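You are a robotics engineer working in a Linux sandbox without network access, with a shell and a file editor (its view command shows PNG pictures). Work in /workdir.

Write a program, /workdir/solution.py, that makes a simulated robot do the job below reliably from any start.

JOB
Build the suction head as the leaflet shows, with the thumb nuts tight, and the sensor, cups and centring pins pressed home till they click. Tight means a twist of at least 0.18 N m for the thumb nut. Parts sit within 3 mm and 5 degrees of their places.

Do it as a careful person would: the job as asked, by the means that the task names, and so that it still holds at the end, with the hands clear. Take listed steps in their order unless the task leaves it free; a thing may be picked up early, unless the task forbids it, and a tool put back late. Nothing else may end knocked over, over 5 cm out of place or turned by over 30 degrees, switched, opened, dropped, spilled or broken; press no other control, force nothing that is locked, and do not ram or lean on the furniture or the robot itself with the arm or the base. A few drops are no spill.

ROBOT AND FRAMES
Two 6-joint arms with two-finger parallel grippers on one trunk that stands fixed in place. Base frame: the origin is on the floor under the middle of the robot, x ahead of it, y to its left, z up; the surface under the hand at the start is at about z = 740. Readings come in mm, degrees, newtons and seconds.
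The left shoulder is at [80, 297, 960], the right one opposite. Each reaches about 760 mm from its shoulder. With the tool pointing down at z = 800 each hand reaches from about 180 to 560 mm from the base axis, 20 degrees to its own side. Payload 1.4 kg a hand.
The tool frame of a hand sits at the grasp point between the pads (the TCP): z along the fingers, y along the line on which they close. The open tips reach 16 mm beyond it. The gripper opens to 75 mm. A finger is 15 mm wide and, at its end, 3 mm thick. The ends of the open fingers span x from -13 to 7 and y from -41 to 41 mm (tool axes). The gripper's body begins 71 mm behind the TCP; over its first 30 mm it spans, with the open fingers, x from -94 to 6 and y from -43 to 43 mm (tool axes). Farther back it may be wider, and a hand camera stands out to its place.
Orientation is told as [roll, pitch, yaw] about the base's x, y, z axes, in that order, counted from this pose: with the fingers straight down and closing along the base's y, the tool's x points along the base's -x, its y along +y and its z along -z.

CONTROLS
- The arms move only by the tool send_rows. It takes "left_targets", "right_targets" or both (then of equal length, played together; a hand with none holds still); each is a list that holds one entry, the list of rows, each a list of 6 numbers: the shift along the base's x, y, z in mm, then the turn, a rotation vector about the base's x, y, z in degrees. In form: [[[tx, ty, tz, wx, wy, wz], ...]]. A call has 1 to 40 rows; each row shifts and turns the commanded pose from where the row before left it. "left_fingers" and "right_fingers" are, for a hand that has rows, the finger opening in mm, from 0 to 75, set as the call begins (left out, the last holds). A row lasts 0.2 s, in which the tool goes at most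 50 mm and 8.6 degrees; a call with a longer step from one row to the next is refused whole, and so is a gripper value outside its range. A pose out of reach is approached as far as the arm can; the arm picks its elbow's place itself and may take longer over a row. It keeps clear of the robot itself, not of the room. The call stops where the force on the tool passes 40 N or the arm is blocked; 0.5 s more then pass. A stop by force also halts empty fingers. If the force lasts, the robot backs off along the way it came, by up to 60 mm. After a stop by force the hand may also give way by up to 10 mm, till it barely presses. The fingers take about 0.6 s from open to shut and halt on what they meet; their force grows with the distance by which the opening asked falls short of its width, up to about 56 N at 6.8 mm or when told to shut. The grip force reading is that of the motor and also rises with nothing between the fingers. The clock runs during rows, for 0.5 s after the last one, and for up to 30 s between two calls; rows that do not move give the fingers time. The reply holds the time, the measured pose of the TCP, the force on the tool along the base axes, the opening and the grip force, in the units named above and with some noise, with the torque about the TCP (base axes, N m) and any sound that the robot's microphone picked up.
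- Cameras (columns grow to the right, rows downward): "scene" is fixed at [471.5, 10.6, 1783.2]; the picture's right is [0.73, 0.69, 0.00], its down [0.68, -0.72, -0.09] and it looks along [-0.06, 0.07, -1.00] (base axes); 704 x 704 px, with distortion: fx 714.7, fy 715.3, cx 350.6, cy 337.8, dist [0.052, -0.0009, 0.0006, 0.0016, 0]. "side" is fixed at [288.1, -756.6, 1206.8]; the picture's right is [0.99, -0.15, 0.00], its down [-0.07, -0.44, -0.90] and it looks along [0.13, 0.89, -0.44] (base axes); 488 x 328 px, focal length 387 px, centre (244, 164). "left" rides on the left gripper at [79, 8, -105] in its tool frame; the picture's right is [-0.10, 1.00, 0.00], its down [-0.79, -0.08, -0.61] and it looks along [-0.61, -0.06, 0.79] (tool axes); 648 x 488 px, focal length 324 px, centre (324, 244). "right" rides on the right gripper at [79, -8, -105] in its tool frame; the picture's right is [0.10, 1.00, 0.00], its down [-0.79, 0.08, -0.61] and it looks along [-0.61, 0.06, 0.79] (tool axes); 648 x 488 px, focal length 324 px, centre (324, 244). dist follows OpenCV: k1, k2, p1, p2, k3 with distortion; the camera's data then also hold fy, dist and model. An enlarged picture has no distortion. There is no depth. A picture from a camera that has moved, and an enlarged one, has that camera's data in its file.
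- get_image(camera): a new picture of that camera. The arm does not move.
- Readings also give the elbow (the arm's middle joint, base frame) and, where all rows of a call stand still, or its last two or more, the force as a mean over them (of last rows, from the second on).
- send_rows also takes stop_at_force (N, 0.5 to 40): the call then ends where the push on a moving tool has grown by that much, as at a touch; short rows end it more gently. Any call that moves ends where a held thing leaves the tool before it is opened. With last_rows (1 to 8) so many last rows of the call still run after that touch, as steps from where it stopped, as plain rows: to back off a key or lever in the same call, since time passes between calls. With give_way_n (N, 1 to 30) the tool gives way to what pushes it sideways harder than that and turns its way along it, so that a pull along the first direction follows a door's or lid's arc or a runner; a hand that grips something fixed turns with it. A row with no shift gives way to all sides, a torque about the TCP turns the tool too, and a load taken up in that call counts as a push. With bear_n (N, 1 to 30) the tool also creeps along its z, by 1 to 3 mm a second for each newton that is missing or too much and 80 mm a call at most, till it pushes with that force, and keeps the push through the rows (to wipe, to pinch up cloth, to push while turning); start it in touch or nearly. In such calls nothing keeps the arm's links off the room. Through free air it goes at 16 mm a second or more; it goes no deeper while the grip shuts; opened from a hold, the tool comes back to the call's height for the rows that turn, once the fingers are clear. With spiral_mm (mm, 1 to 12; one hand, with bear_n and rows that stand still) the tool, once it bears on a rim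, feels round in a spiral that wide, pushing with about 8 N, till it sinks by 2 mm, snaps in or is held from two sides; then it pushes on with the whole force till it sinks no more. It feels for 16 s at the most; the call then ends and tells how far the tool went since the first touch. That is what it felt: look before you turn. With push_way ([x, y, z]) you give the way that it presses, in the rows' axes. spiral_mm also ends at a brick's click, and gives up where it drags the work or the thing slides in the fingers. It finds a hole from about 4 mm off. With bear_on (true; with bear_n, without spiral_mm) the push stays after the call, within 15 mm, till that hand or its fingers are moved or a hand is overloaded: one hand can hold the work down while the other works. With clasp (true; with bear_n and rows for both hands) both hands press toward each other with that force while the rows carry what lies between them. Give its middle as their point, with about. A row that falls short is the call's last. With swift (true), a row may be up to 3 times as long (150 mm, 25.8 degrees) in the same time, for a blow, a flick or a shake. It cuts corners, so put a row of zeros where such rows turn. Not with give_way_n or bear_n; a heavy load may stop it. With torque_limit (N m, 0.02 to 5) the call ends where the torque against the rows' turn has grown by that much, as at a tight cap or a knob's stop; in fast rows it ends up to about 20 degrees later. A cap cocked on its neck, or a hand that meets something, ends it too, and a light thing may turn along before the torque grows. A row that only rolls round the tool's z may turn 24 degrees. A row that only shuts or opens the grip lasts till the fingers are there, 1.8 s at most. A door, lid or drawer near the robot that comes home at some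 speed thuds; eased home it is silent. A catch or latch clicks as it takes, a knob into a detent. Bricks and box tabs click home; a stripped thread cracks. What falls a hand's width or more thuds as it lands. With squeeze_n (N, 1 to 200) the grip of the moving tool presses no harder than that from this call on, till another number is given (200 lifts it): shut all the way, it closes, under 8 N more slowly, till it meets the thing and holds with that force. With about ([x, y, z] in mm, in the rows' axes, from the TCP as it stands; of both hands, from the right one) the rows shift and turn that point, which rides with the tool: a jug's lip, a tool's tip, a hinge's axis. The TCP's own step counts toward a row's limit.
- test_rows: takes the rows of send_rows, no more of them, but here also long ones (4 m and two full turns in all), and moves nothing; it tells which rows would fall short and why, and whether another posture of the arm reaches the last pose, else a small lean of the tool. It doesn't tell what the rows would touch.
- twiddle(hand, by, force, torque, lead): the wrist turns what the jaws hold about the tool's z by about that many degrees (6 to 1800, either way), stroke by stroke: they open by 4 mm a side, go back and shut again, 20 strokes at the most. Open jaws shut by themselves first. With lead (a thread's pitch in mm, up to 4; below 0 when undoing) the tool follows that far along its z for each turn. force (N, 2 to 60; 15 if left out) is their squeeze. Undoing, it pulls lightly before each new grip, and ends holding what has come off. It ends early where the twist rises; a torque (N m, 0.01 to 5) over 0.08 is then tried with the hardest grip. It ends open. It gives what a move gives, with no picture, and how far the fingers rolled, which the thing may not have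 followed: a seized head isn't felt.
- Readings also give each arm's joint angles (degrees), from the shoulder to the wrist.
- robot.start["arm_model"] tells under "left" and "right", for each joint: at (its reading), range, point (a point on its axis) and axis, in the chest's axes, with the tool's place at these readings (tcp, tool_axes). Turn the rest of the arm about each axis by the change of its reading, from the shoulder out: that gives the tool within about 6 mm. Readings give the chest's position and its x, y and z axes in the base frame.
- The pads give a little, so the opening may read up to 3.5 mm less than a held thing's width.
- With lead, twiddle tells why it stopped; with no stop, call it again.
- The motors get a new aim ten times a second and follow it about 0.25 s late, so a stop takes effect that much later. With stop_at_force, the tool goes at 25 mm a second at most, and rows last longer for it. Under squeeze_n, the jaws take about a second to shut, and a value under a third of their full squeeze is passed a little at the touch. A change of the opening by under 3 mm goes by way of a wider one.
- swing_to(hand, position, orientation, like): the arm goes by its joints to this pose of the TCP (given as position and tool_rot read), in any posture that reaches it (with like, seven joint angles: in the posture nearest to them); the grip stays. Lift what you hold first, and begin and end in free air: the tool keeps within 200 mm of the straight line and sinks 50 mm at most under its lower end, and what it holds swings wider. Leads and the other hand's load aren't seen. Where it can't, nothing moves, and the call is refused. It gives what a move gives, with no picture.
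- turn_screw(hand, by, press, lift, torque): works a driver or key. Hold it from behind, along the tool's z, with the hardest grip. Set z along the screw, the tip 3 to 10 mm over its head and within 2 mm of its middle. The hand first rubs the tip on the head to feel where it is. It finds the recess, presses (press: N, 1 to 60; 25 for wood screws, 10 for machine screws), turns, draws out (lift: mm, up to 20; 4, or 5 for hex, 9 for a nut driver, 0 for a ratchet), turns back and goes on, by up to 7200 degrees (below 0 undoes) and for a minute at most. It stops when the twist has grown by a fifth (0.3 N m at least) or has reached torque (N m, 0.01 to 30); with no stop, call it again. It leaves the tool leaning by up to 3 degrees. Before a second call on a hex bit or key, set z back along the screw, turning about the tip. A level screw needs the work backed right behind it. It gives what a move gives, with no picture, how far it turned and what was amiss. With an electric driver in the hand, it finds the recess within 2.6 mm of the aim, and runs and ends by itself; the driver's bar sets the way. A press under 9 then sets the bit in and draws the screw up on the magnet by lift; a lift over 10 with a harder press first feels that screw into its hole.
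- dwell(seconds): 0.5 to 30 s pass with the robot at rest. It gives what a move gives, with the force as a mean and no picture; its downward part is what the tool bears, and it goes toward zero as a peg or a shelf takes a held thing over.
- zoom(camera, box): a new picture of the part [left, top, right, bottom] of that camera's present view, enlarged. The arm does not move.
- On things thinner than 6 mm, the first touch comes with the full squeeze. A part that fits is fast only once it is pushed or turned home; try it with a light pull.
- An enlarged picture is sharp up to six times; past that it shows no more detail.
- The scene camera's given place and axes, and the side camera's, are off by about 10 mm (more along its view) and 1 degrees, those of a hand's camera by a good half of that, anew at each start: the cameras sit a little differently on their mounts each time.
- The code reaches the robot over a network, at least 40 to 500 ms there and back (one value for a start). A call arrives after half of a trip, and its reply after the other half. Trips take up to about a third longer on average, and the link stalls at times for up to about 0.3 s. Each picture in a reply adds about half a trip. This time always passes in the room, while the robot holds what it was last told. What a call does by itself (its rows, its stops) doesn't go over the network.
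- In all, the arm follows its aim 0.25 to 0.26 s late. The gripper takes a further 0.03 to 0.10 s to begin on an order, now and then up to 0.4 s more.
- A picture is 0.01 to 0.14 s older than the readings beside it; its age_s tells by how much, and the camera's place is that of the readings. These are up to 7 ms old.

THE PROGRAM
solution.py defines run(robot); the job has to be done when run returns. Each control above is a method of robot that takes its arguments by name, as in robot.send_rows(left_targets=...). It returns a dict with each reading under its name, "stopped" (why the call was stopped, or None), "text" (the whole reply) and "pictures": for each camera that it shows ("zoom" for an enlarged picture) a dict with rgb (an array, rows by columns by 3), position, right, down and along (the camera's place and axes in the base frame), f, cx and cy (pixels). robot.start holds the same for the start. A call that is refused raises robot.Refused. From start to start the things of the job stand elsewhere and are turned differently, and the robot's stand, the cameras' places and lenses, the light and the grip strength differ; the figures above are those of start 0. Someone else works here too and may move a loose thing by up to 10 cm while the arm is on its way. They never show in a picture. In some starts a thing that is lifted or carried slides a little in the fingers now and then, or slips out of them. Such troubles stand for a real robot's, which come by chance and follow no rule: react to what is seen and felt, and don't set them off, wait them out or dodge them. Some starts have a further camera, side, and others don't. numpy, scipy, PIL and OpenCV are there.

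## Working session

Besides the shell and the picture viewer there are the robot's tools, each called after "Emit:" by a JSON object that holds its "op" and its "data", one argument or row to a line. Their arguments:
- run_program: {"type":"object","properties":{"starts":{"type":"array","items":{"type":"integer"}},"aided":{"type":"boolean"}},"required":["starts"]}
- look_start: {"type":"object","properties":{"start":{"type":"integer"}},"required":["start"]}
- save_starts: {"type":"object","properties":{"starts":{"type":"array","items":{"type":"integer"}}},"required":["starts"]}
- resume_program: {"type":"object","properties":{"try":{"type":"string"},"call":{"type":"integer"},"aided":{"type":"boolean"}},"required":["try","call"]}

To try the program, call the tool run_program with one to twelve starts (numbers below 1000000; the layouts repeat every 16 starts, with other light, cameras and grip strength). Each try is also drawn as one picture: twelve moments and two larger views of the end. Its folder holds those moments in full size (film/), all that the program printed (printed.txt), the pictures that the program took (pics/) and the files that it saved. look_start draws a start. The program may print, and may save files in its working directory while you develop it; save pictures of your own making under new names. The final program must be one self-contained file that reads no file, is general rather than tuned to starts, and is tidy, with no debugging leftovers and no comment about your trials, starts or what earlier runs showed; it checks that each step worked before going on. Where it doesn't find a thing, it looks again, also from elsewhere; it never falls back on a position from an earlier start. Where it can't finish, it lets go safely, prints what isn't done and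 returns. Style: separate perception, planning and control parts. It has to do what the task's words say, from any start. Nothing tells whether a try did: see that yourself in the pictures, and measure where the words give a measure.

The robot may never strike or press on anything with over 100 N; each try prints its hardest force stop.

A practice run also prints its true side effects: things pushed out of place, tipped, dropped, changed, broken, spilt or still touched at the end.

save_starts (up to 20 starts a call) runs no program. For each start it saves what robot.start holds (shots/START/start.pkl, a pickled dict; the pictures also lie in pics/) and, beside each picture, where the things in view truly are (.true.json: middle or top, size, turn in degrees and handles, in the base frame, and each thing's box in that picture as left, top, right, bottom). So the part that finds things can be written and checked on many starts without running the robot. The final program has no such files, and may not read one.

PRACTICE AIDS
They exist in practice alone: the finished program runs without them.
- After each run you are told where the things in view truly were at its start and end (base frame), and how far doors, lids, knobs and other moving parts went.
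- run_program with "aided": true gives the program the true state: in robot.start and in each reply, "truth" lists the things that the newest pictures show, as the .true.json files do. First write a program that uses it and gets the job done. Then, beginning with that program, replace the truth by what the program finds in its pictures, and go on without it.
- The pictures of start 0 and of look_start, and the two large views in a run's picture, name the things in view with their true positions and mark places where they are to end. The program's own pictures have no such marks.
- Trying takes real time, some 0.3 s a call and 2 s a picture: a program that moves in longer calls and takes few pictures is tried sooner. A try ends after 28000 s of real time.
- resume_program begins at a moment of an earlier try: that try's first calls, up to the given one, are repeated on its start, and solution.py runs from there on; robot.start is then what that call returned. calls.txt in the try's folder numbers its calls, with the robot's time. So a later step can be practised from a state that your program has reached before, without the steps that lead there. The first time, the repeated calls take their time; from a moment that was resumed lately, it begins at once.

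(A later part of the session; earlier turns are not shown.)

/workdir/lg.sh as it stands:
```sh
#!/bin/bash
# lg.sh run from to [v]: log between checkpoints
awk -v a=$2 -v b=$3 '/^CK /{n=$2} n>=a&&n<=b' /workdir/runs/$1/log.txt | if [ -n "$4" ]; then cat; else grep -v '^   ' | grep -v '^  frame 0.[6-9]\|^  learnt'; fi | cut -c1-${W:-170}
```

View /tmp/m.png

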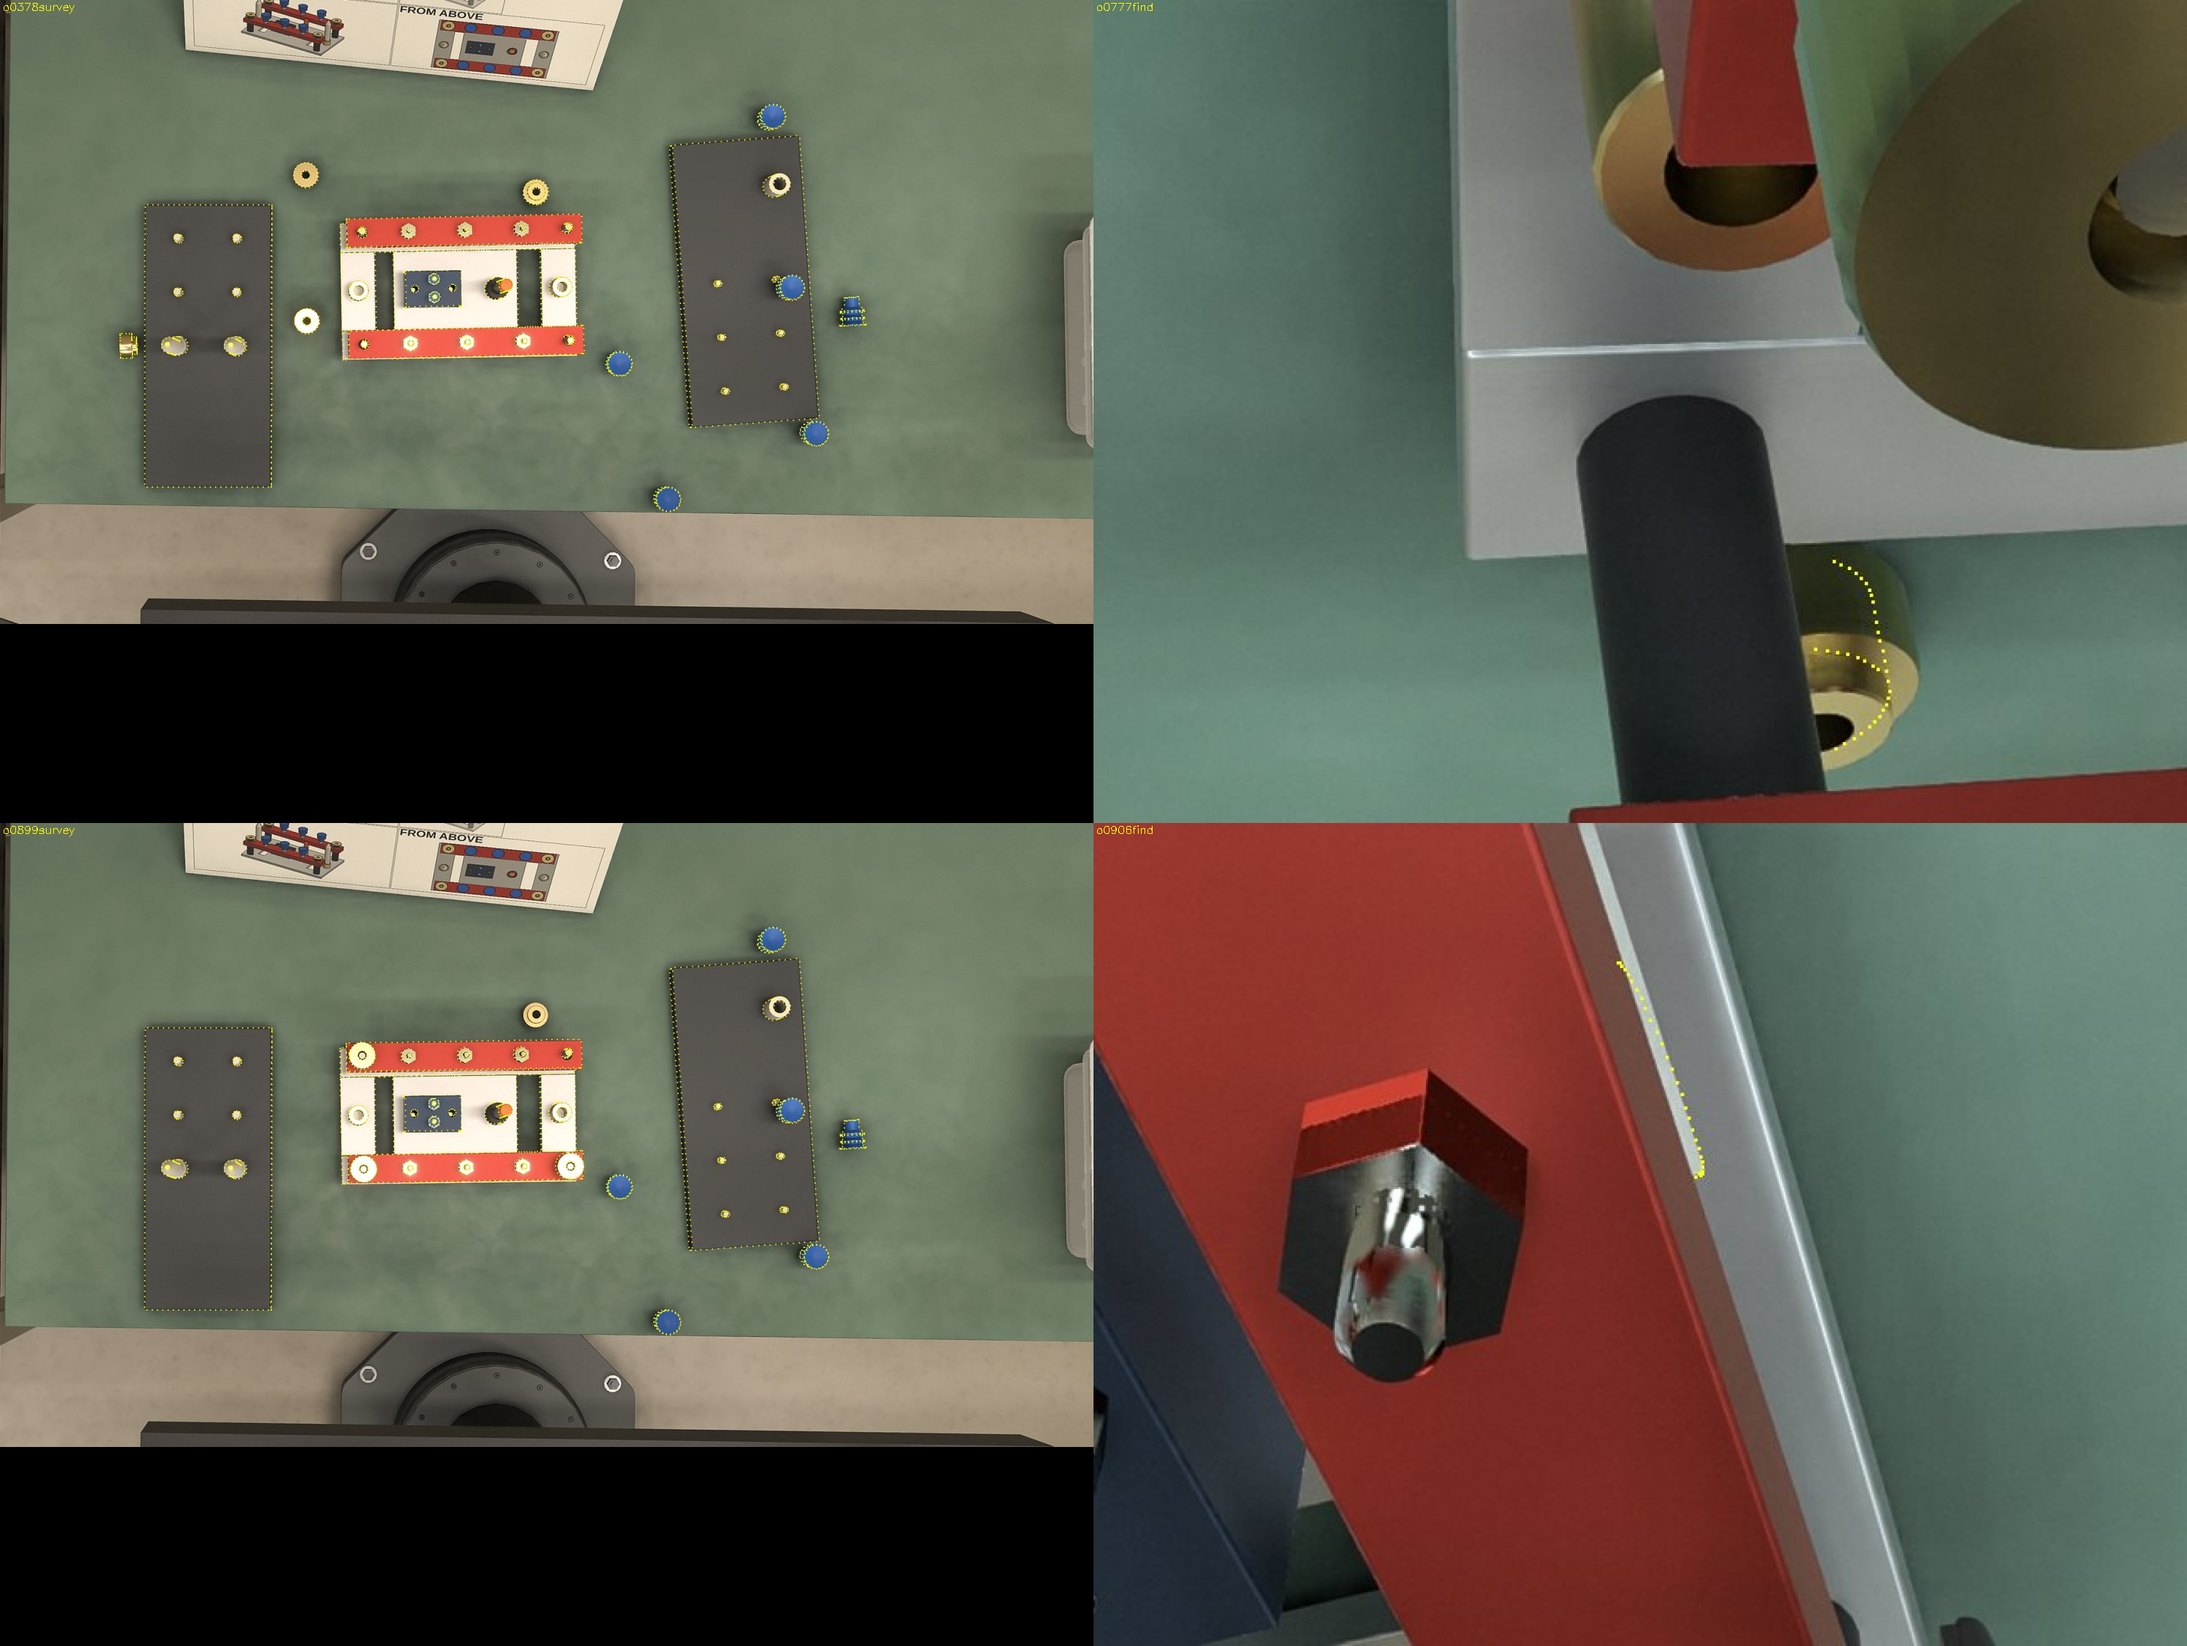

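```bash
cd /workdir && cat src/h_eyes.py; grep -h 'TROUBLE' runs/021_start{96,98,102,104,106,107,108,109,111}/log.txt | cut -c1-100
```

```text
# ======================================================================================
# Perception: looking with the hand cameras
# ======================================================================================

class Eye:
    """The camera on one hand."""

    SEEN = 0.45

    def __init__(self, world, hand):
        self.world, self.hand, self.calibration = world, hand, world.calibration
        self.views, self.usual_support = [], 0.9

    def camera(self, x=None):
        return self.calibration.camera(self.hand, self.world.body.joints(self.hand), x)

    def look(self, closely_at=None, radius=30.0):
        """Takes a picture, and an enlarged one of a ball round a point if one is given."""
        body = self.world.body
        self.views = [View(body.call("get_image", camera=self.hand)["pictures"][self.hand])]
        if closely_at is not None:
            view, point = self.views[0], apply(inverse(self.camera()), closely_at)
            times = min(view.size[1] / 2 / (view.f * radius / max(point[2], 50)), 4)
            half = view.size / times / 2
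            middle = np.clip(view.project(point), half, view.size - half)
            if times > 1.5:
                part = [int(v) for v in np.r_[middle - half, middle + half]]
                self.views.append(View(body.call("zoom", camera=self.hand, box=part)["pictures"]["zoom"]))

    def _reach(self, shape, T, doubt, about):
        """How many pixels from its pose T a shape may show."""
        points = apply(T, shape.corners[::len(shape.corners) // 8])
        slips = [np.sqrt(np.trace((lever(p - about) @ doubt @ lever(p - about).T)[:3, :3])) / max(p[2], 80)
                 for p in points]
        return float(np.clip(2.2 * self.views[0].f * np.median(slips), 4, 70))

    def _sharpen(self, shape, rough, doubt, screens, expected):
        """Carries a fit on in the enlarged picture, if there is one."""
        if len(self.views) == 1:
            return rough
        reach = int(2.5 * self.views[1].f / self.views[0].f)
        fine = fit(self.views, shape, rough.T, doubt, screens, reach, apply(expected @ inverse(rough.T), rough.about),
                   expected=expected)
        fine.support = max(fine.support, (fine.support + rough.support) / 2)
        return fine

    def _best_fit(self, shape, T, doubt, screens, about, others=()):
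        """Fits a shape from T and some other poses, searching as widely as the doubt asks for."""
        wide, reach, starts = self.views[0], self._reach(shape, T, doubt, about), [T]
        if reach > 7 or others:
            rolls, stride = ((-6, -3, 0, 3, 6), 4) if reach > 30 else ((0,), 2)
            starts += itertools.islice(search(wide, shape, [T, *others], screens, reach, stride, rolls),
                                       3 if reach > 30 or others else 1)
        rough = max((fit([wide], shape, start, doubt, screens, 9 if reach > 30 else 6, about, expected=T)
                     for start in starts), key=lambda sighting: sighting.support)
        return self._sharpen(shape, rough, doubt, screens, T)

    def _thorough_fit(self, shape, T, doubt, screens, about):
        """Fits a large shape that may be far from T, starting anew round the best pose till none is better."""
        wide, best = self.views[0], Sighting(T, about, None)
        for reach in (self._reach(shape, T, doubt, about), 14, 14, 14):
            ways = [*best.T[:3, :2].T, 1.3 * unit(best.about)]
            guesses = [best.T] + [shifted(best.T, 12 * side * way) for way in ways for side in SIDES]
            rolls = (-8, -4, 0, 4, 8) if reach > 30 else (-2, 0, 2)
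            starts = [best.T, *itertools.islice(search(wide, shape, guesses, screens, reach, 4, rolls), 3)]
            found = max((fit([wide], shape, start, doubt, screens, 16, about, 4, T) for start in starts),
                        key=lambda sighting: sighting.support)
            if found.support < best.support + 0.01:
                break
            best = found
        return self._sharpen(shape, best, doubt, screens, T) if best.count else best

    def learn_mount(self):
        """Finds the camera's place on the hand from the fingers' outlines."""
        def seen(x):
            return inverse(self.calibration.mount(self.hand, x))

        T = seen(self.calibration.x)
        about, fingers = T[:3, 3], fingers_at(self.world.body.opening(self.hand))
        doubt = self.calibration.expect(seen, about)
        found = max((fit(self.views, fingers, shifted(T, (dx, dy, 0)), doubt, (), 9, about, expected=T)
                     for dx in (-8, -3, 3, 8) for dy in (-8, -3, 3, 8)), key=lambda s: s.support)
        print('  mount', round(found.support, 2), step_between(T, found.T))  # DEV
        if found.support > 0.5:
            self.calibration.learn(seen, found, spread_of(0.1, 0.2))
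        return found.support > 0.5

    def learn_from_frame(self, but=()):
        """Corrects the calibration by the frame and what is on it. Tells whether that was seen."""
        def seen(x):
            return inverse(self.camera(x)) @ self.calibration.frame(x)

        world, T = self.world, seen(self.calibration.x)
        screens = world.screens(self.camera(), [t for t in world.things if t.carrier == "frame" and t not in but])
        shape, about = world.assembly(but), T[:3, 3]
        doubt, pushed = self.calibration.expect(seen, about), turned(spread_of([9, 9, 0], [0, 0, 4]), T)
        found = self._best_fit(shape, T, doubt, screens, about)
        if found.support < max(self.usual_support - 0.06, 0.6):
            other = self._thorough_fit(shape, T, doubt + pushed, screens, about)
            print('  frame moved?', round(found.support, 2), round(other.support, 2))  # DEV
            if other.support > max(found.support, self.SEEN) + 0.04:
                found, step = other, step_between(T, other.T, about)
                if step @ np.linalg.solve(doubt + spread_of(0.3, 0.1), step) > 25:
                    self.calibration.frame_disturbed(9, 4)
        good = found.support > self.SEEN and found.count > 60
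        before = world.carrier_pose(self.hand)  # DEV
        if good:
            self.calibration.learn(seen, found, spread_of(0.1, 0.04))
            self.usual_support += 0.2 * (found.support - self.usual_support)
        print('  frame', round(found.support, 2), found.count, 'tool', step_between(before, world.carrier_pose(self.hand)), 'place', self.calibration.x[6:9])  # DEV
        return good

    def sight(self, thing, slack, others=()):
        """Corrects the pose of a thing that is in a hand or on the frame. Tells whether it was seen.

        slack is the covariance of what may have happened to it, and others are more poses to try.
        """
        shape, to_camera = thing.kind.shape, inverse(self.camera()) @ self.world.carrier_pose(thing.carrier)
        T, doubt = to_camera @ thing.local, turned(thing.doubt + slack, to_camera)
        about, screens = apply(T, shape.middle), self.world.screens(self.camera(), [thing])
        found = self._best_fit(shape, T, 2 * doubt, screens, about, [to_camera @ each for each in others])
        good = found.support > self.SEEN and found.count > 20
        before = thing.local  # DEV
        if good:
            noise = np.linalg.inv(found.information + 1e-6 * np.eye(6)) \
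                + spread_of([0.05, 0.05, 1.2], 0.2, turn_between(Z, about))
            gain = doubt @ np.linalg.inv(doubt + noise)
            thing.local = inverse(to_camera) @ nudged(T, gain @ step_between(T, found.T, about), about)
            thing.doubt = turned(doubt - gain @ doubt, inverse(to_camera))
        print('  sight', thing.kind.name, round(found.support, 2), found.count, step_between(before, thing.local, apply(before, shape.middle)), 'along %.1f' % (step_between(T, found.T, about)[:3] @ unit(about)), 'sd', np.sqrt(np.diag(thing.doubt)))  # DEV
        return good

    def find(self, thing):
        """Finds a loose thing near where it was last seen, however it lies. Tells whether it did."""
        world, kind, wide, camera = self.world, thing.kind, self.views[0], self.camera()
        back, screens = inverse(camera), world.screens(camera, [thing])

        def merit(sighting):
            return (0.4 * sighting.support + sighting.evidence + wide.mark_bonus(kind, sighting.T)
                    + world.likelihood(kind, camera @ sighting.T) - world.clashes(kind, camera @ sighting.T, [thing]))

        trials, finalists = [], []
        for start in self._rough_poses(thing, screens):
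            for lying in self._ways_to_lie(kind, start):
                standing = abs(lying[2, 2]) > 0.999 and not kind.period
                doubt = turned(spread_of([4, 4, 2.5], [2, 2, 8] if standing else 8), back)
                rough = fit([wide], kind.shape, back @ lying, doubt, screens, 6)
                trials.append((merit(rough), rough, doubt, back @ lying))
        trials.sort(key=lambda trial: -trial[0])
        for worth, rough, doubt, lying in trials:
            if worth > trials[0][0] - 0.3 and len(finalists) < 3 and all(
                    angle(rough.T[:3, 2], other.T[:3, 2]) > 15 or np.linalg.norm(rough.about - other.about) > 6
                    for _, other in finalists):
                fine = self._sharpen(kind.shape, rough, doubt, screens, lying)
                finalists.append(((worth + merit(fine)) / 2, fine))
        worth, found = max(finalists, key=lambda each: each[0], default=(0, None))
        if worth < 0.3 or found.support < 0.4 or found.count < 20:
            print('  not found', kind.name, [(round(w, 2), round(f.support, 2)) for w, f in finalists])  # DEV
            return False
        print('  find', kind.name, round(found.support, 2), found.count, [(round(t[0], 2), round(angle((camera @ t[1].T)[:3, 2], Z))) for t in finalists], 'was', round(angle(thing.local[:3, 2], Z)), 'off', apply(camera, found.about) - apply(thing.local, kind.shape.middle))  # DEV
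        self.last = worth, found.support, [round(t[0], 2) for t in finalists]  # DEV
        self._learn_from_lying(thing, found)
        thing.local, thing.doubt = self.camera() @ found.T, spread_of(1.0, 2.0)
        return True

    def _rough_poses(self, thing, screens):
        """Poses near the last known one that match the picture: as it was, standing, and lying in any way."""
        kind, wide, camera = thing.kind, self.views[0], self.camera()
        back, level = inverse(camera), turn(heading(thing.local[:3, 0]) * Z)
        middle = apply(back @ thing.local, kind.shape.middle)
        stable = [back @ resting(kind, level @ tilt, camera, middle, self.world.floor) for tilt in kind.tilts]
        rolls = np.arange(-2, 3) * math.degrees(4 / kind.shape.radius) if kind.period else (0,)
        groups = [([back @ thing.local], rolls, 2)]
        groups += [(stable, rolls, 5)] if kind.period else [*[([T], rolls, 2) for T in stable], (*any_attitude(kind, middle), 4)]
        for guesses, rolls, count in groups:
            yield from itertools.islice(search(wide, kind.shape, guesses, screens * (count == 2), 20 * wide.f / middle[2], 2,
                                               rolls, each=1 + (count == 2)), count)

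    def _ways_to_lie(self, kind, T):
        """The poses in which a thing that shows as at T can lie: near the rim of a deck, on it or beside it."""
        camera, ray = self.camera(), apply(T, kind.shape.middle)
        beside, on = (resting(kind, settled(camera @ T), camera, ray, functools.partial(self.world.floor, inset=inset))
                      for inset in (10, -2))
        return [beside] + [on] * bool(on[2, 3] > beside[2, 3] + 2)

    def _learn_from_lying(self, thing, found):
        """Corrects the calibration by a thing that lies at a known height, near a known place."""
        kind, camera = thing.kind, self.camera()
        lying = min(self._ways_to_lie(kind, found.T), key=lambda T: abs((T - camera @ found.T)[2, 3]))
        apart = (apply(thing.local, kind.shape.middle) - apply(lying, kind.shape.middle)) * (1, 1, 0)
        flat = abs(wrap(angle(lying[:3, 2], Z), 90)) < 0.1 and angle(lying[:3, 2], (camera @ found.T)[:3, 2]) < 4
        sideways = max(3.0, np.linalg.norm(apart))
        floor = spread_of([sideways, sideways, 0.5 if flat else 5], 60) + turned(
            spread_of([0, 0, 1], 0), turn_between(Z, camera[:3, :3] @ found.about))
        before = self.world.carrier_pose(self.hand)  # DEV
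        self.calibration.learn(lambda x: inverse(self.camera(x)) @ shifted(lying, apart), found,
                               turned(floor, inverse(camera)))
        print('  learnt', step_between(before, self.world.carrier_pose(self.hand)), 'rest', apply(self.camera(), found.about)[2].round(1), apply(lying, kind.shape.middle)[2].round(1))  # DEV
TROUBLE 35 Lost('the part has left the fingers')
TROUBLE 716 Blocked('the arm fell short')
TROUBLE 955 Astray('the suction cup is not where it was')
TROUBLE 931 Astray('the suction cup is not where it was')
TROUBLE 1033 Trouble('the suction cup does not go onto its seat')
TROUBLE 1182 Trouble('the suction cup does not go onto its seat')
TROUBLE 1273 Trouble('the suction cup does not go onto its seat')
TROUBLE 324 Astray('the fingers did not get the thumb nut')
TROUBLE 340 Trouble('the cup rail does not go onto its seat')
TROUBLE 419 Trouble('the cup rail sits askew')
TROUBLE 510 Trouble('the cup rail does not go onto its seat')
TROUBLE 1161 Trouble('the suction cup does not go onto its seat')
TROUBLE 1278 Trouble('the suction cup does not go onto its seat')
TROUBLE 476 Astray('the thumb nut is not where it was')
TROUBLE 108 Astray('the spacer sleeve is not where it was')
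TROUBLE 389 Lost('the part has left the fingers')
TROUBLE 501 Lost('the part has left the fingers')
TROUBLE 640 Trouble('the thumb nut does not go onto its seat')
TROUBLE 747 Trouble('the thumb nut does not go onto its seat')
```

```bash
cd /workdir && cat src/g_world.py; sed -n 1,60p src/f_arm.py
```

```text
# ======================================================================================
# What is known of the workplace
# ======================================================================================

class Thing:
    """A thing with its pose on the table, on the frame or in a hand.

    doubt is the covariance of a step about its middle, in the axes of what carries it.
    """

    def __init__(self, kind, local, doubt, carrier="table"):
        self.kind, self.local, self.doubt, self.carrier = kind, local, doubt, carrier


def resting(kind, R, camera, ray, floor):
    """The pose in which a thing, so turned, lies on the floor with its middle on a camera's ray."""
    way, corners = camera[:3, :3] @ ray, (kind.shape.corners - kind.shape.middle) @ R.T
    height = TABLE + kind.shape.middle[2]
    for _ in range(0 if kind.deck else 2):
        middle = camera[:3, 3] + way * (height - camera[2, 3]) / way[2]
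        height = (floor(corners + middle) - corners[:, 2]).max()
    return pose(camera[:3, 3] + way * (height - camera[2, 3]) / way[2] - R @ kind.shape.middle, R)


def settled(R):
    """A rotation, set upright, level or upside down if it nearly is."""
    axis = R[:3, 2]
    nearest = max((Z, -Z, unit(axis * (1, 1, 0))), key=lambda way: way @ axis)
    return (turn_between(axis, nearest) if angle(axis, nearest) < 12 else np.eye(3)) @ R[:3, :3]


def disc(radius):
    return cv2.getStructuringElement(cv2.MORPH_ELLIPSE, (2 * int(radius) + 1,) * 2)


class Terrain:
    """A map of how high everything stands, in cells of 2 mm."""

    CELL, CORNER, SIZE = 2.0, np.array([-140.0, -760.0]), np.array([540, 760])
    MARGINS = (0, 2, 6, 12, 20)

    def __init__(self, world, but=()):
        self.heights = world.ground.copy()
        shapes = [(thing.kind.shape, world.pose(thing)) for thing in world.things
                  if thing.carrier not in HANDS and thing not in but]
        points = np.vstack([apply(T, shape.skin(2.0)) for shape, T in shapes])
        np.maximum.at(self.heights.ravel(), self.cells(points), np.float32(points[:, 2]))
        grown, self.grown = self.heights, []
        for more in np.diff((0, *self.MARGINS)):
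            grown = cv2.dilate(grown, disc(more / self.CELL))
            self.grown.append(grown.ravel())

    @classmethod
    def places(cls):
        cells = np.indices(cls.SIZE).transpose(1, 2, 0) * cls.CELL + cls.CORNER
        return np.dstack([cells, np.full(cls.SIZE, TABLE)])

    @classmethod
    def cells(cls, points):
        rows, columns = (((points[..., k] - np.float32(cls.CORNER[k])) / cls.CELL + 0.5)
                         .astype(np.int32).clip(0, cls.SIZE[k] - 1) for k in (0, 1))
        return rows * np.int32(cls.SIZE[1]) + columns

    def gaps(self, tools, points):
        """For each margin and pose, how far the lowest of these points of a tool is above the map."""
        placed = (np.float32(tools[:, :3]).reshape(-1, 4) @ np.float32(np.c_[points, np.ones(len(points))]).T)
        placed = placed.reshape(len(tools), 3, -1).transpose(0, 2, 1)
        cells = self.cells(placed)
        return np.array([(placed[..., 2] - grown[cells]).min(1) for grown in self.grown])


class Body:
    """The link to the robot, with its newest readings."""

    def __init__(self, robot):
        self.robot, self.readings = robot, dict(robot.start)

    def call(self, control, **arguments):
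        reply = getattr(self.robot, control)(**arguments)
        self.readings.update((key, value) for key, value in reply.items() if key != "pictures")
        return reply

    def joints(self, hand):
        """The joint angles, from the tool's pose, which is read more finely than they are."""
        R = Rotation.from_euler("xyz", self.readings[hand + "_tool_rot"], degrees=True).as_matrix()
        fine = Linkage(hand).joints(pose(self.readings[hand + "_position"], R @ TOOL_DOWN))
        coarse = np.delete(np.array(self.readings[hand + "_joint angles"], float), 2)
        return fine if np.abs(fine - coarse).max() < 1.5 else coarse

    def opening(self, hand):
        return float(self.readings[hand + "_opening"])


class World:
    """The things, and where they and the hands are."""

    def __init__(self, body):
        self.body, self.calibration = body, Calibration()
        self.frame = Thing(FRAME, np.eye(4), np.zeros((6, 6)), "frame")
        self.things = [self.frame]
        self.table_top = self.ground = None
        self.absences = []

    def carrier_pose(self, carrier):
        if carrier in HANDS:
            return self.calibration.tool(carrier, self.body.joints(carrier))
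        return self.calibration.frame() if carrier == "frame" else np.eye(4)

    def pose(self, thing):
        return self.carrier_pose(thing.carrier) @ thing.local

    def hand_over(self, thing, carrier, T=None):
        """Notes that something else now carries a thing, where it is or at the pose T."""
        T = self.pose(thing) if T is None else T
        change = inverse(self.carrier_pose(carrier)) @ self.carrier_pose(thing.carrier)
        thing.local, thing.doubt = inverse(self.carrier_pose(carrier)) @ T, turned(thing.doubt, change)
        thing.carrier = carrier

    def touches(self, thing, point, height):
        """Notes that a point of a thing has met something at a known height."""
        carrier, middle, at = self.carrier_pose(thing.carrier), *apply(thing.local, [thing.kind.shape.middle, point])
        slope = carrier[2, :3] @ lever(at - middle)[:3]
        gain = thing.doubt @ slope / (slope @ thing.doubt @ slope + 0.3 ** 2)
        thing.local = nudged(thing.local, gain * (height - apply(carrier, at)[2]), middle)
        thing.doubt = thing.doubt - np.outer(gain, slope @ thing.doubt)

    def missed(self, thing):
        """Notes that a closer look did not find a thing where it was believed to be."""
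        self.absences.append((thing.kind, apply(self.pose(thing), thing.kind.shape.middle)))

    def distrust(self, kind, T):
        """How much those looks speak against a thing of this kind at T."""
        middle = apply(T, kind.shape.middle)
        return sum(0.25 for other, place in self.absences if other is kind and np.linalg.norm(place - middle) < 14)

    def loose(self, kind):
        return [thing for thing in self.things if thing.kind is kind and thing.carrier == "table"]

    def load(self, hand):
        return next((thing for thing in self.things if thing.carrier == hand), None)

    def floor(self, points, inset=2.5):
        """The height of the table under each point, or of a deck if the point is so far inside its rim."""
        heights = np.full(len(points), TABLE)
        for thing in self.things:
            if thing.kind.deck:
                local = np.abs(apply(inverse(self.pose(thing)), points))
                heights[(local[:, :2] + inset < thing.kind.deck[:2]).all(1)] = TABLE + thing.kind.deck[2]
        return heights

    def likelihood(self, kind, T):
        """A bonus for a usual way to lie, and a penalty for leaning with nothing to lean on."""
        tilt = angle(T[:3, 2], Z * (np.sign(T[2, 2]) if kind.reversible else 1))
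        if abs(wrap(tilt, 90)) < 10:
            return 0.06 if tilt < 45 else 0.0
        around = apply(T, kind.shape.middle) + (kind.shape.radius + 6) * turns_about(2, np.arange(0, 360, 30)) @ X
        return -0.04 if np.ptp(self.floor(around)) else -0.2

    def clashes(self, kind, T, but=()):
        """Whether a thing of this kind at T would be where another one is."""
        middle = kind.shape.middle
        core = apply(T, np.vstack([middle, middle + 0.5 * (kind.shape.skin(kind.shape.radius / 5) - middle)]))
        tray, _ = HOLDERS.get(kind, (None, ()))
        for other in (thing for thing in self.things if thing not in but and thing.kind is not tray):
            local = apply(inverse(self.pose(other)), core)
            if np.linalg.norm(local[0] - other.kind.shape.middle) < kind.shape.radius + other.kind.shape.radius:
                inside = other.kind.shape.distance(local) < 0.5
                if other.kind.deck and not kind.deck:
                    inside &= local[:, 2] > other.kind.deck[2] + 2
                if inside.mean() > 0.06:
                    return True
        return False

    def assembly(self, but=()):
        """The shape of the frame with all that is on it."""
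        return Shape(*[Placed(thing.kind.shape, thing.local) for thing in self.things
                       if thing.carrier == "frame" and thing not in but])

    def screens(self, camera, but=()):
        """All that may hide something from a camera, placed in the camera's frame."""
        carriers = {name: inverse(camera) @ self.carrier_pose(name) for name in (*HANDS, "frame", "table")}
        found = [Placed(t.kind.shape, carriers[t.carrier] @ t.local) for t in self.things if t not in but]
        return found + [Placed(shape, carriers[hand]) for hand in HANDS
                        for shape in (fingers_at(self.body.opening(hand)), PALM)]
# ======================================================================================
# The model of the arms: their linkage, and how far they truly are from where they read
# ======================================================================================

HANDS = ("left", "right")
TOOL_DOWN = np.diag([-1.0, 1.0, -1.0])


def turns_about(axis, degrees):
    """Rotation matrices about base axis 0, 1 or 2, for an array of angles."""
    c, s = np.cos(np.radians(degrees)), np.sin(np.radians(degrees))
    R = np.zeros(np.shape(c) + (3, 3))
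    i, j = (axis + 1) % 3, (axis + 2) % 3
    R[..., axis, axis], R[..., i, i], R[..., j, j], R[..., i, j], R[..., j, i] = 1, c, c, -s, s
    return R


def poses(p, R):
    """Poses from arrays of places and rotations."""
    T = np.zeros(np.broadcast_shapes(np.shape(p)[:-1], np.shape(R)[:-2]) + (4, 4))
    T[..., :3, :3], T[..., :3, 3], T[..., 3, 3] = R, p, 1
    return T


class Linkage:
    """The six joints of one arm. All methods also take arrays of joint sets or poses."""

    LOW = np.array([-148.0, -88, 24, -88, 2, -118])
    HIGH = np.array([173.0, 118, 175, 88, 178, 118])
    OFFSET, UPPER, FORE, BEND, NECK = 20.0, 264.0, 252.25, 13.76, 73.9
    TO_TCP = np.array([44.0, 0, 166.3])

    def __init__(self, hand):
        self.mirror = 1 if hand == "right" else -1
        self.shoulder = np.array([60.0, -300 * self.mirror, 960])

    def chain(self, q):
        """The places of the shoulder, the elbow and the two wrist joints."""
        swing = np.radians(self.mirror * q[..., :1])
        out = np.cos(swing) * X + np.sin(swing) * Y
        pitches = np.radians(np.cumsum(q[..., 1:4], -1) - (0, self.BEND, 0))[..., None]
        links = (np.sin(pitches) * out[..., None, :] + np.cos(pitches) * Z) \
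            * np.array([[self.UPPER], [self.FORE], [self.NECK]])
        first = (self.shoulder + self.OFFSET * out)[..., None, :]
        return np.cumsum(np.concatenate([first, links], -2), -2)

    def pose(self, q):
        R = (turns_about(2, self.mirror * q[..., 0]) @ turns_about(1, q[..., 1:4].sum(-1) - 180)
             @ turns_about(0, self.mirror * (90 - q[..., 4]))
             @ turns_about(2, -self.mirror * q[..., 5]) @ TOOL_DOWN)
        return poses(self.chain(q)[..., 3, :] + R @ self.TO_TCP, R)

    def joints(self, T):
        """The joints for a pose; not a number where it is too far."""
        wrist = T[..., :3, 3] - T[..., :3, :3] @ self.TO_TCP - self.shoulder
        swing = np.degrees(np.arctan2(wrist[..., 1], wrist[..., 0]))
        M = turns_about(2, -swing) @ T[..., :3, :3] @ TOOL_DOWN
        pitch = np.arctan2(M[..., 0, 2], M[..., 2, 2]) + math.pi
        out = np.hypot(wrist[..., 0], wrist[..., 1]) - self.OFFSET - self.NECK * np.sin(pitch)
        up = wrist[..., 2] - self.NECK * np.cos(pitch)
```

```bash
cd /workdir && for a in "98 985 1033" "104 1100 1161"; do set -- $a; echo "== $a"; ./lg.sh 021_start$1 $2 $3 | grep -v '^  pic\|^  frame\|^  learnt' | cut -c1-150 | head -62; done
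```

```text
== 98 985 1033
CK 1033
 LEG seat 0.0 2195.4
  sight cup rail 0.71 355 [-0.2 -0.3 -0.   0.1 -0.1 -0. ] along -1.3 sd [0.3 0.4 0.1 0.2 0.1 0.1]
  sight suction cup 0.64 500 [ 0.2  0.  -0.2  0.   0.1 -0.1] along -0.3 sd [0.6 0.1 0.8 3.7 0.3 1.4]
  misses [[-1.95, -2.97, 20.45]] tilt 0.9
  sight cup rail 0.8 346 [-0.  -0.1 -0.   0.  -0.  -0. ] along -0.3 sd [0.3 0.5 0.1 0.2 0.1 0.1]
  sight suction cup 0.63 500 [ 0. -0. -0. -0. -0.  0.] along -0.1 sd [0.5 0.1 0.6 3.7 0.2 1.4]
  misses [[-1.59, -1.09, 13.78]] tilt 0.5
  dipped 0.45 [[0.23, 1.72, -0.19]]
  pushed [[1.63, 3.38, -0.03]]
  wiggled [[1.31, 2.8, -0.42]]
  sight cup rail 0.83 318 [ 0.  -0.1  0.   0.   0.  -0. ] along -0.3 sd [0.4 0.5 0.1 0.2 0.1 0.1]
  sight suction cup 0.63 456 [ 0.  -0.  -0.  -0.   0.1  0.1] along -0.1 sd [0.5 0.1 0.7 3.8 0.3 1.5]
  misses [[0.72, 3.63, 8.89]] tilt 1.6
  sight cup rail 0.83 350 [ 0. -0.  0.  0. -0. -0.] along -0.2 sd [0.4 0.5 0.1 0.2 0.1 0.1]
  sight suction cup 0.63 500 [-0.1  0.   0.1  0.  -0.  -0. ] along 0.5 sd [0.4 0.1 0.5 3.8 0.2 1.4]
  misses [[-1.14, 1.07, 14.25]] tilt 0.3
  dipped 0.77 [[-1.42, 0.9, -0.89]]
  pushed [[1.56, 2.65, -0.68]]
  wiggled [[0.96, 2.7, -0.92]]
  sight cup rail 0.82 315 [ 0.  -0.1 -0.   0.   0.  -0. ] along -0.5 sd [0.4 0.5 0.1 0.2 0.1 0.1]
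  sight suction cup 0.64 457 [-0.1 -0.   0.1 -0.  -0.   0.1] along 0.3 sd [0.5 0.1 0.7 3.9 0.3 1.5]
  misses [[1.37, 2.69, 8.8]] tilt 1.1
  sight cup rail 0.82 385 [ 0.  -0.   0.   0.1  0.  -0. ] along -0.1 sd [0.4 0.5 0.1 0.2 0.1 0.1]
  sight suction cup 0.64 499 [-0.1  0.   0.1  0.  -0.  -0.1] along 0.5 sd [0.3 0.1 0.5 3.9 0.2 1.5]
  misses [[-1.66, 1.06, 14.77]] tilt 0.3
  dipped 0.78 [[-2.4, 0.11, -0.69]]
  pushed [[0.88, 0.69, -1.75]]
  wiggled [[-0.6, 0.29, -4.83]]
  sight cup rail 0.83 313 [ 0.  0.  0.  0.  0. -0.] along 0.0 sd [0.4 0.4 0.1 0.2 0.1 0.1]
  sight suction cup 0.65 454 [-0.1  0.   0.2 -0.  -0.1  0. ] along 0.4 sd [0.5 0.1 0.7 4.1 0.3 1.5]
  misses [[0.14, 0.07, 4.34]] tilt 0.1
  slid [[0.3, 1.6, 1.3]] 
  #1075 send_rows t=2266.3 heard: snap
  pressed 6 [[-0.3, 0.5, -1.9]] [2.6, 2.0, 5.4] snap
  sight suction cup 0.65 550 [ 0.   0.1 -0.8 -0.3 -0.  -0. ] along 0.7 sd [0.2 0.4 0.1 0.3 0.2 0.5]
  inspect True [[0.02, 0.13, -0.21]] tilt 0.3
SEAT suction cup -0.2 True snap 2271
== 104 1100 1161
CK 1161
 LEG seat 0.3 2888.0
  sight cup rail 0.7 462 [-0.1  0.1 -0.  -0.  -0.   0. ] along 0.1 sd [0.1 0.3 0.2 0.1 0.1 0.1]
  sight suction cup 0.67 508 [-0.6 -0.   0.2 -0.1  5.5  0. ] along 0.8 sd [0.6 0.1 0.8 1.9 0.2 3.4]
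  misses [[-2.9, -1.3, 20.98]] tilt 6.1
  sight cup rail 0.71 461 [-0.   0.1  0.   0.1 -0.  -0. ] along 0.2 sd [0.1 0.3 0.2 0.1 0.1 0.1]
  sight suction cup 0.66 508 [-0.  -0.   0.1 -0.   0.   0. ] along 0.1 sd [0.5 0.1 0.6 2.  0.2 3.4]
  misses [[-1.53, -1.89, 13.17]] tilt 0.6
  dipped 0.59 [[-1.17, -1.05, -1.3]]
  pushed [[0.23, 0.08, -6.8]]
  #1172 send_rows t=2910.0 heard: snap
  slid [[0.5, 0.1, -0.9]] snap
  sight suction cup 0.75 619 [ 0.1  0.1 -0.  -0.5 -0.1  0. ] along 0.7 sd [0.1 0.4 0.3 0.2 0.2 0.5]
  inspect True [[0.06, 0.14, -0.04]] tilt 0.5
SEAT suction cup -0.0 True snap 2915
```

```bash
cd /workdir && cat > dev/t_cup.sh <<'EOF'
#!/bin/bash
# per entering attempt of a kind: trim result, dipped, pushed, wiggled
k=$1; shift
for r in "$@"; do
awk -v r=$r -v k="$k" '/^CK /{ck=$2; kind=""} /^  sight/{kind=$2" "$3} /^  misses/{tl=$NF} /^  dipped/&&index(kind,k){printf("\n%s %s t%s | %s", r, ck, tl, substr(d=$0,10)); on=1; w=0} /^  pushed/&&on{printf(" |%s", substr($0,9))} /^  wiggled/&&on&&!w{printf(" |w%s", substr($0,10)); w=1} /^  slid|^  inspect|^CK/{on=0}' runs/$r/log.txt
done | sed 's/0[0-9][0-9]_start//; s/[][,]//g'
EOF
chmod +x dev/t_cup.sh; dev/t_cup.sh suction 021_start98 021_start104 | cut -c1-110
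```

```text
98 787 t1.9 | 0.47 -0.75 -0.03 -1.1 | 0.33 0.07 -0.86 |w 0.13 -0.15 -5.58
98 817 t0.3 | 0.75 -1.38 0.69 0.95 | -2.12 2.01 -1.62 |w -1.83 1.04 -1.71
98 817 t0.5 | 0.52 -0.7 -0.22 -0.74 | -0.54 1.24 -0.07 |w -0.19 0.17 -6.62
98 861 t0.1 | 0.62 -0.46 0.5 -1.44 | -0.37 -0.95 -6.9
98 883 t0.6 | 0.42 -0.76 0.53 -0.54 | -1.62 2.09 -0.78 |w -1.9 2.3 -0.92
98 883 t0.5 | 0.84 -1.81 -1.41 -1.57 | -2.31 -0.07 -1.87 |w -2.01 -0.89 -1.72
98 883 t0.2 | 0.7 -0.68 -0.85 -1.0 | -0.13 0.04 -8.07
98 947 t0.5 | 0.47 -0.69 0.2 -0.58 | 0.23 0.98 -3.62 |w 0.5 -0.75 -4.89
98 947 t0.2 | 0.84 -1.11 -0.64 0.27 | 0.97 2.25 0.36 |w 1.02 0.88 -0.17
98 947 t0.2 | 0.59 -1.63 -0.68 -0.61 | 0.41 1.33 -2.61 |w 0.61 -0.08 -4.04
98 947 t0.1 | 0.45 -0.49 -0.11 0.12 | -0.35 1.9 -0.22 |w -0.24 0.6 -0.14
98 947 t0.8 | 0.81 -2.1 0.25 -0.52 | 0.16 1.48 -2.84 |w 0.55 -0.29 -3.6
98 947 t0.4 | 0.44 0.28 -0.87 0.17 | 0.69 2.73 -0.11 |w 1.15 1.59 -0.44
98 1033 t0.5 | 0.45 0.23 1.72 -0.19 | 1.63 3.38 -0.03 |w 1.31 2.8 -0.42
98 1033 t0.3 | 0.77 -1.42 0.9 -0.89 | 1.56 2.65 -0.68 |w 0.96 2.7 -0.92
98 1033 t0.3 | 0.78 -2.4 0.11 -0.69 | 0.88 0.69 -1.75 |w -0.6 0.29 -4.83
98 1086 t0.4 | 0.66 -0.51 0.54 0.87 | -1.35 2.29 -1.04 |w -1.14 1.04 -1.9
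98 1086 t0.5 | 0.25 -1.76 -1.08 -1.17 | -2.74 0.86 -0.93 |w -2.73 0.11 -1.79
98 1086 t0.4 | 0.75 -2.8 -1.63 -0.78 | -3.91 0.31 -1.38 |w -3.55 -1.11 -1.28
98 1086 t0.3 | 1.26 0.81 1.24 -0.96 | -0.34 3.05 -0.95 |w 0.27 2.14 -1.36
98 1086 t0.4 | 0.66 -2.03 -0.79 -0.93 | -2.88 0.91 -0.44 |w -2.45 -0.52 -1.12
98 1086 t0.1 | 0.98 -0.78 0.23 -0.8 | -1.77 1.87 -0.5 |w -2.08 1.09 -1.22
98 1182 t0.6 | 0.59 -1.55 -1.87 -0.83 | -1.63 -1.38 -0.19 |w -1.9 -1.53 -1.43
98 1182 t0.3 | 1.86 -3.16 -2.36 -1.25 | -3.82 -0.75 -1.35 |w -3.6 -1.32 -1.32
98 1182 t0.6 | 1.88 -1.89 -3.57 -1.24 | -3.36 -1.44 -1.49 |w -2.9 -2.08 -1.74
98 1182 t0.5 | 2.93 -4.46 -1.55 -0.62 | -3.88 -0.18 -1.1 |w -4.75 -1.22 -1.28
98 1182 t0.5 | 0.13 -2.28 -0.94 1.03 | -0.6 -1.75 -0.81 |w -1.71 -2.75 -1.28
98 1182 t0.7 | 0.71 -0.21 -1.92 -0.63 | 0.84 -1.36 -0.54 |w 0.32 -2.17 -0.69
98 1273 t0.4 | 4.82 -6.64 -2.7 -3.47 | -7.81 -2.97 -8.51
98 1273 t0.3 | 0.42 -1.18 -1.41 -0.26 | -2.13 -0.18 -1.17 |w -2.35 -1.0 -1.34
98 1273 t0.3 | 1.22 -3.27 -0.76 -0.76 | -4.17 0.68 -1.14 |w -4.04 -0.06 -1.43
98 1273 t0.3 | 0.31 0.79 -0.7 -2.74 | -1.15 1.09 -5.3
104 983 t0.2 | 0.41 -0.39 0.64 -1.55 | -0.11 0.04 -7.08
104 1010 t0.2 | 0.41 1.08 -0.8 0.55 | 1.7 0.12 -1.46 |w 1.4 -0.1 -1.76
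104 1010 t0.2 | 0.37 -0.46 0.52 -3.8 | -0.4 0.02 -7.22
104 1049 t0.9 | 0.21 0.34 -0.13 -0.79 | -0.21 0.44 -1.08 |w 0.11 0.89 -7.89
104 1075 t0.3 | 0.92 0.26 0.31 -1.25 | 0.43 0.22 -1.53 |w 0.23 0.25 -1.92
104 1075 t0.5 | 5.83 -6.46 -4.83 -2.69 | -6.35 -3.93 -5.09
104 1075 t0.8 | 5.02 -6.31 -6.28 -5.55 | -5.8 -4.71 -7.74
104 1075 t0.3 | 0.46 -1.09 -0.2 -0.85 | -1.23 0.61 -1.21 |w -1.3 0.57 -1.39
104 1075 t0.1 | 0.73 -0.93 -0.5 -0.9 | 0.19 -1.51 -1.32 |w -0.84 -0.63 -1.41
104 1075 t0.3 | 0.56 -0.71 -0.3 -0.7 | 0.27 -0.97 -1.17 |w -0.03 -0.31 -1.45
104 1161 t0.6 | 0.59 -1.17 -1.05 -1.3 | 0.23 0.08 -6.8
104 1184 t0.3 | 5.65 -4.33 -4.74 -0.56 | -4.1 -4.04 -0.8 |w -4.62 -4.42 -0.8
104 1184 t0.2 | 5.15 -4.78 -3.52 -0.33 | -4.83 -2.89 -0.94 |w -5.28 -2.99 -0.94
104 1184 t0.3 | 5.49 -5.33 -4.9 -0.69 | -4.75 -4.42 -0.65 |w -5.32 -4.49 -0.67
104 1184 t0.1 | 5.0 -3.19 -3.55 -0.59 | -2.89 -3.3 -0.66 |w -3.44 -3.06 -0.77
104 1184 t0.3 | 6.28 -5.95 -4.13 -0.64 | -4.75 -3.9 -0.47 |w -5.76 -3.9 -0.68
104 1184 t0.4 | 0.6 -1.1 -1.81 -0.13 | -0.99 -1.08 -0.57 |w -1.37 -1.45 -0.39
104 1278 t0.3 | 4.24 -1.91 -4.61 -0.65 | -1.69 -3.8 -0.97 |w -0.99 -5.18 -0.97
104 1278 t0.3 | 1.85 -0.88 -2.09 -0.79 | -0.59 -1.75 -0.61 |w -0.48 -2.52 -1.02
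104 1278 t0.6 | 2.3 -0.19 -4.41 -0.61 | -0.31 -3.27 -0.35 |w -0.59 -4.02 -0.85
104 1278 t0.7 | 1.79 0.67 -0.69 -0.8 | 2.09 -1.78 -0.32 |w 1.39 -1.93 -1.03
104 1278 t0.5 | 1.0 -1.88 -0.56 -0.72 | -0.53 -1.89 -0.35 |w -1.98 -1.03 -0.88
104 1278 t0.4 | 0.93 0.41 -0.58 -1.46 | 0.43 -0.06 -8.99
104 1384 t0.5 | 3.88 -2.54 -3.5 -1.19 | -1.9 -3.96 -1.4 |w -2.26 -3.51 -1.09
104 1384 t0.5 | 4.35 -3.54 -3.3 -0.79 | -2.2 -4.0 -0.83 |w -2.95 -3.63 -0.91
104 1384 t0.6 | 4.76 -5.41 -7.37 -4.2 | -5.06 -7.33 -8.73
104 1384 t0.6 | 6.12 -6.96 -5.55 -3.16 | -6.53 -5.53 -8.97
104 1384 t0.3 | 5.23 -7.0 -6.45 -5.15 | -6.0 -6.33 -9.73
104 1384 t0.8 | 0.61 0.09 0.33 -3.19 | 0.05 0.32 -8.79
```

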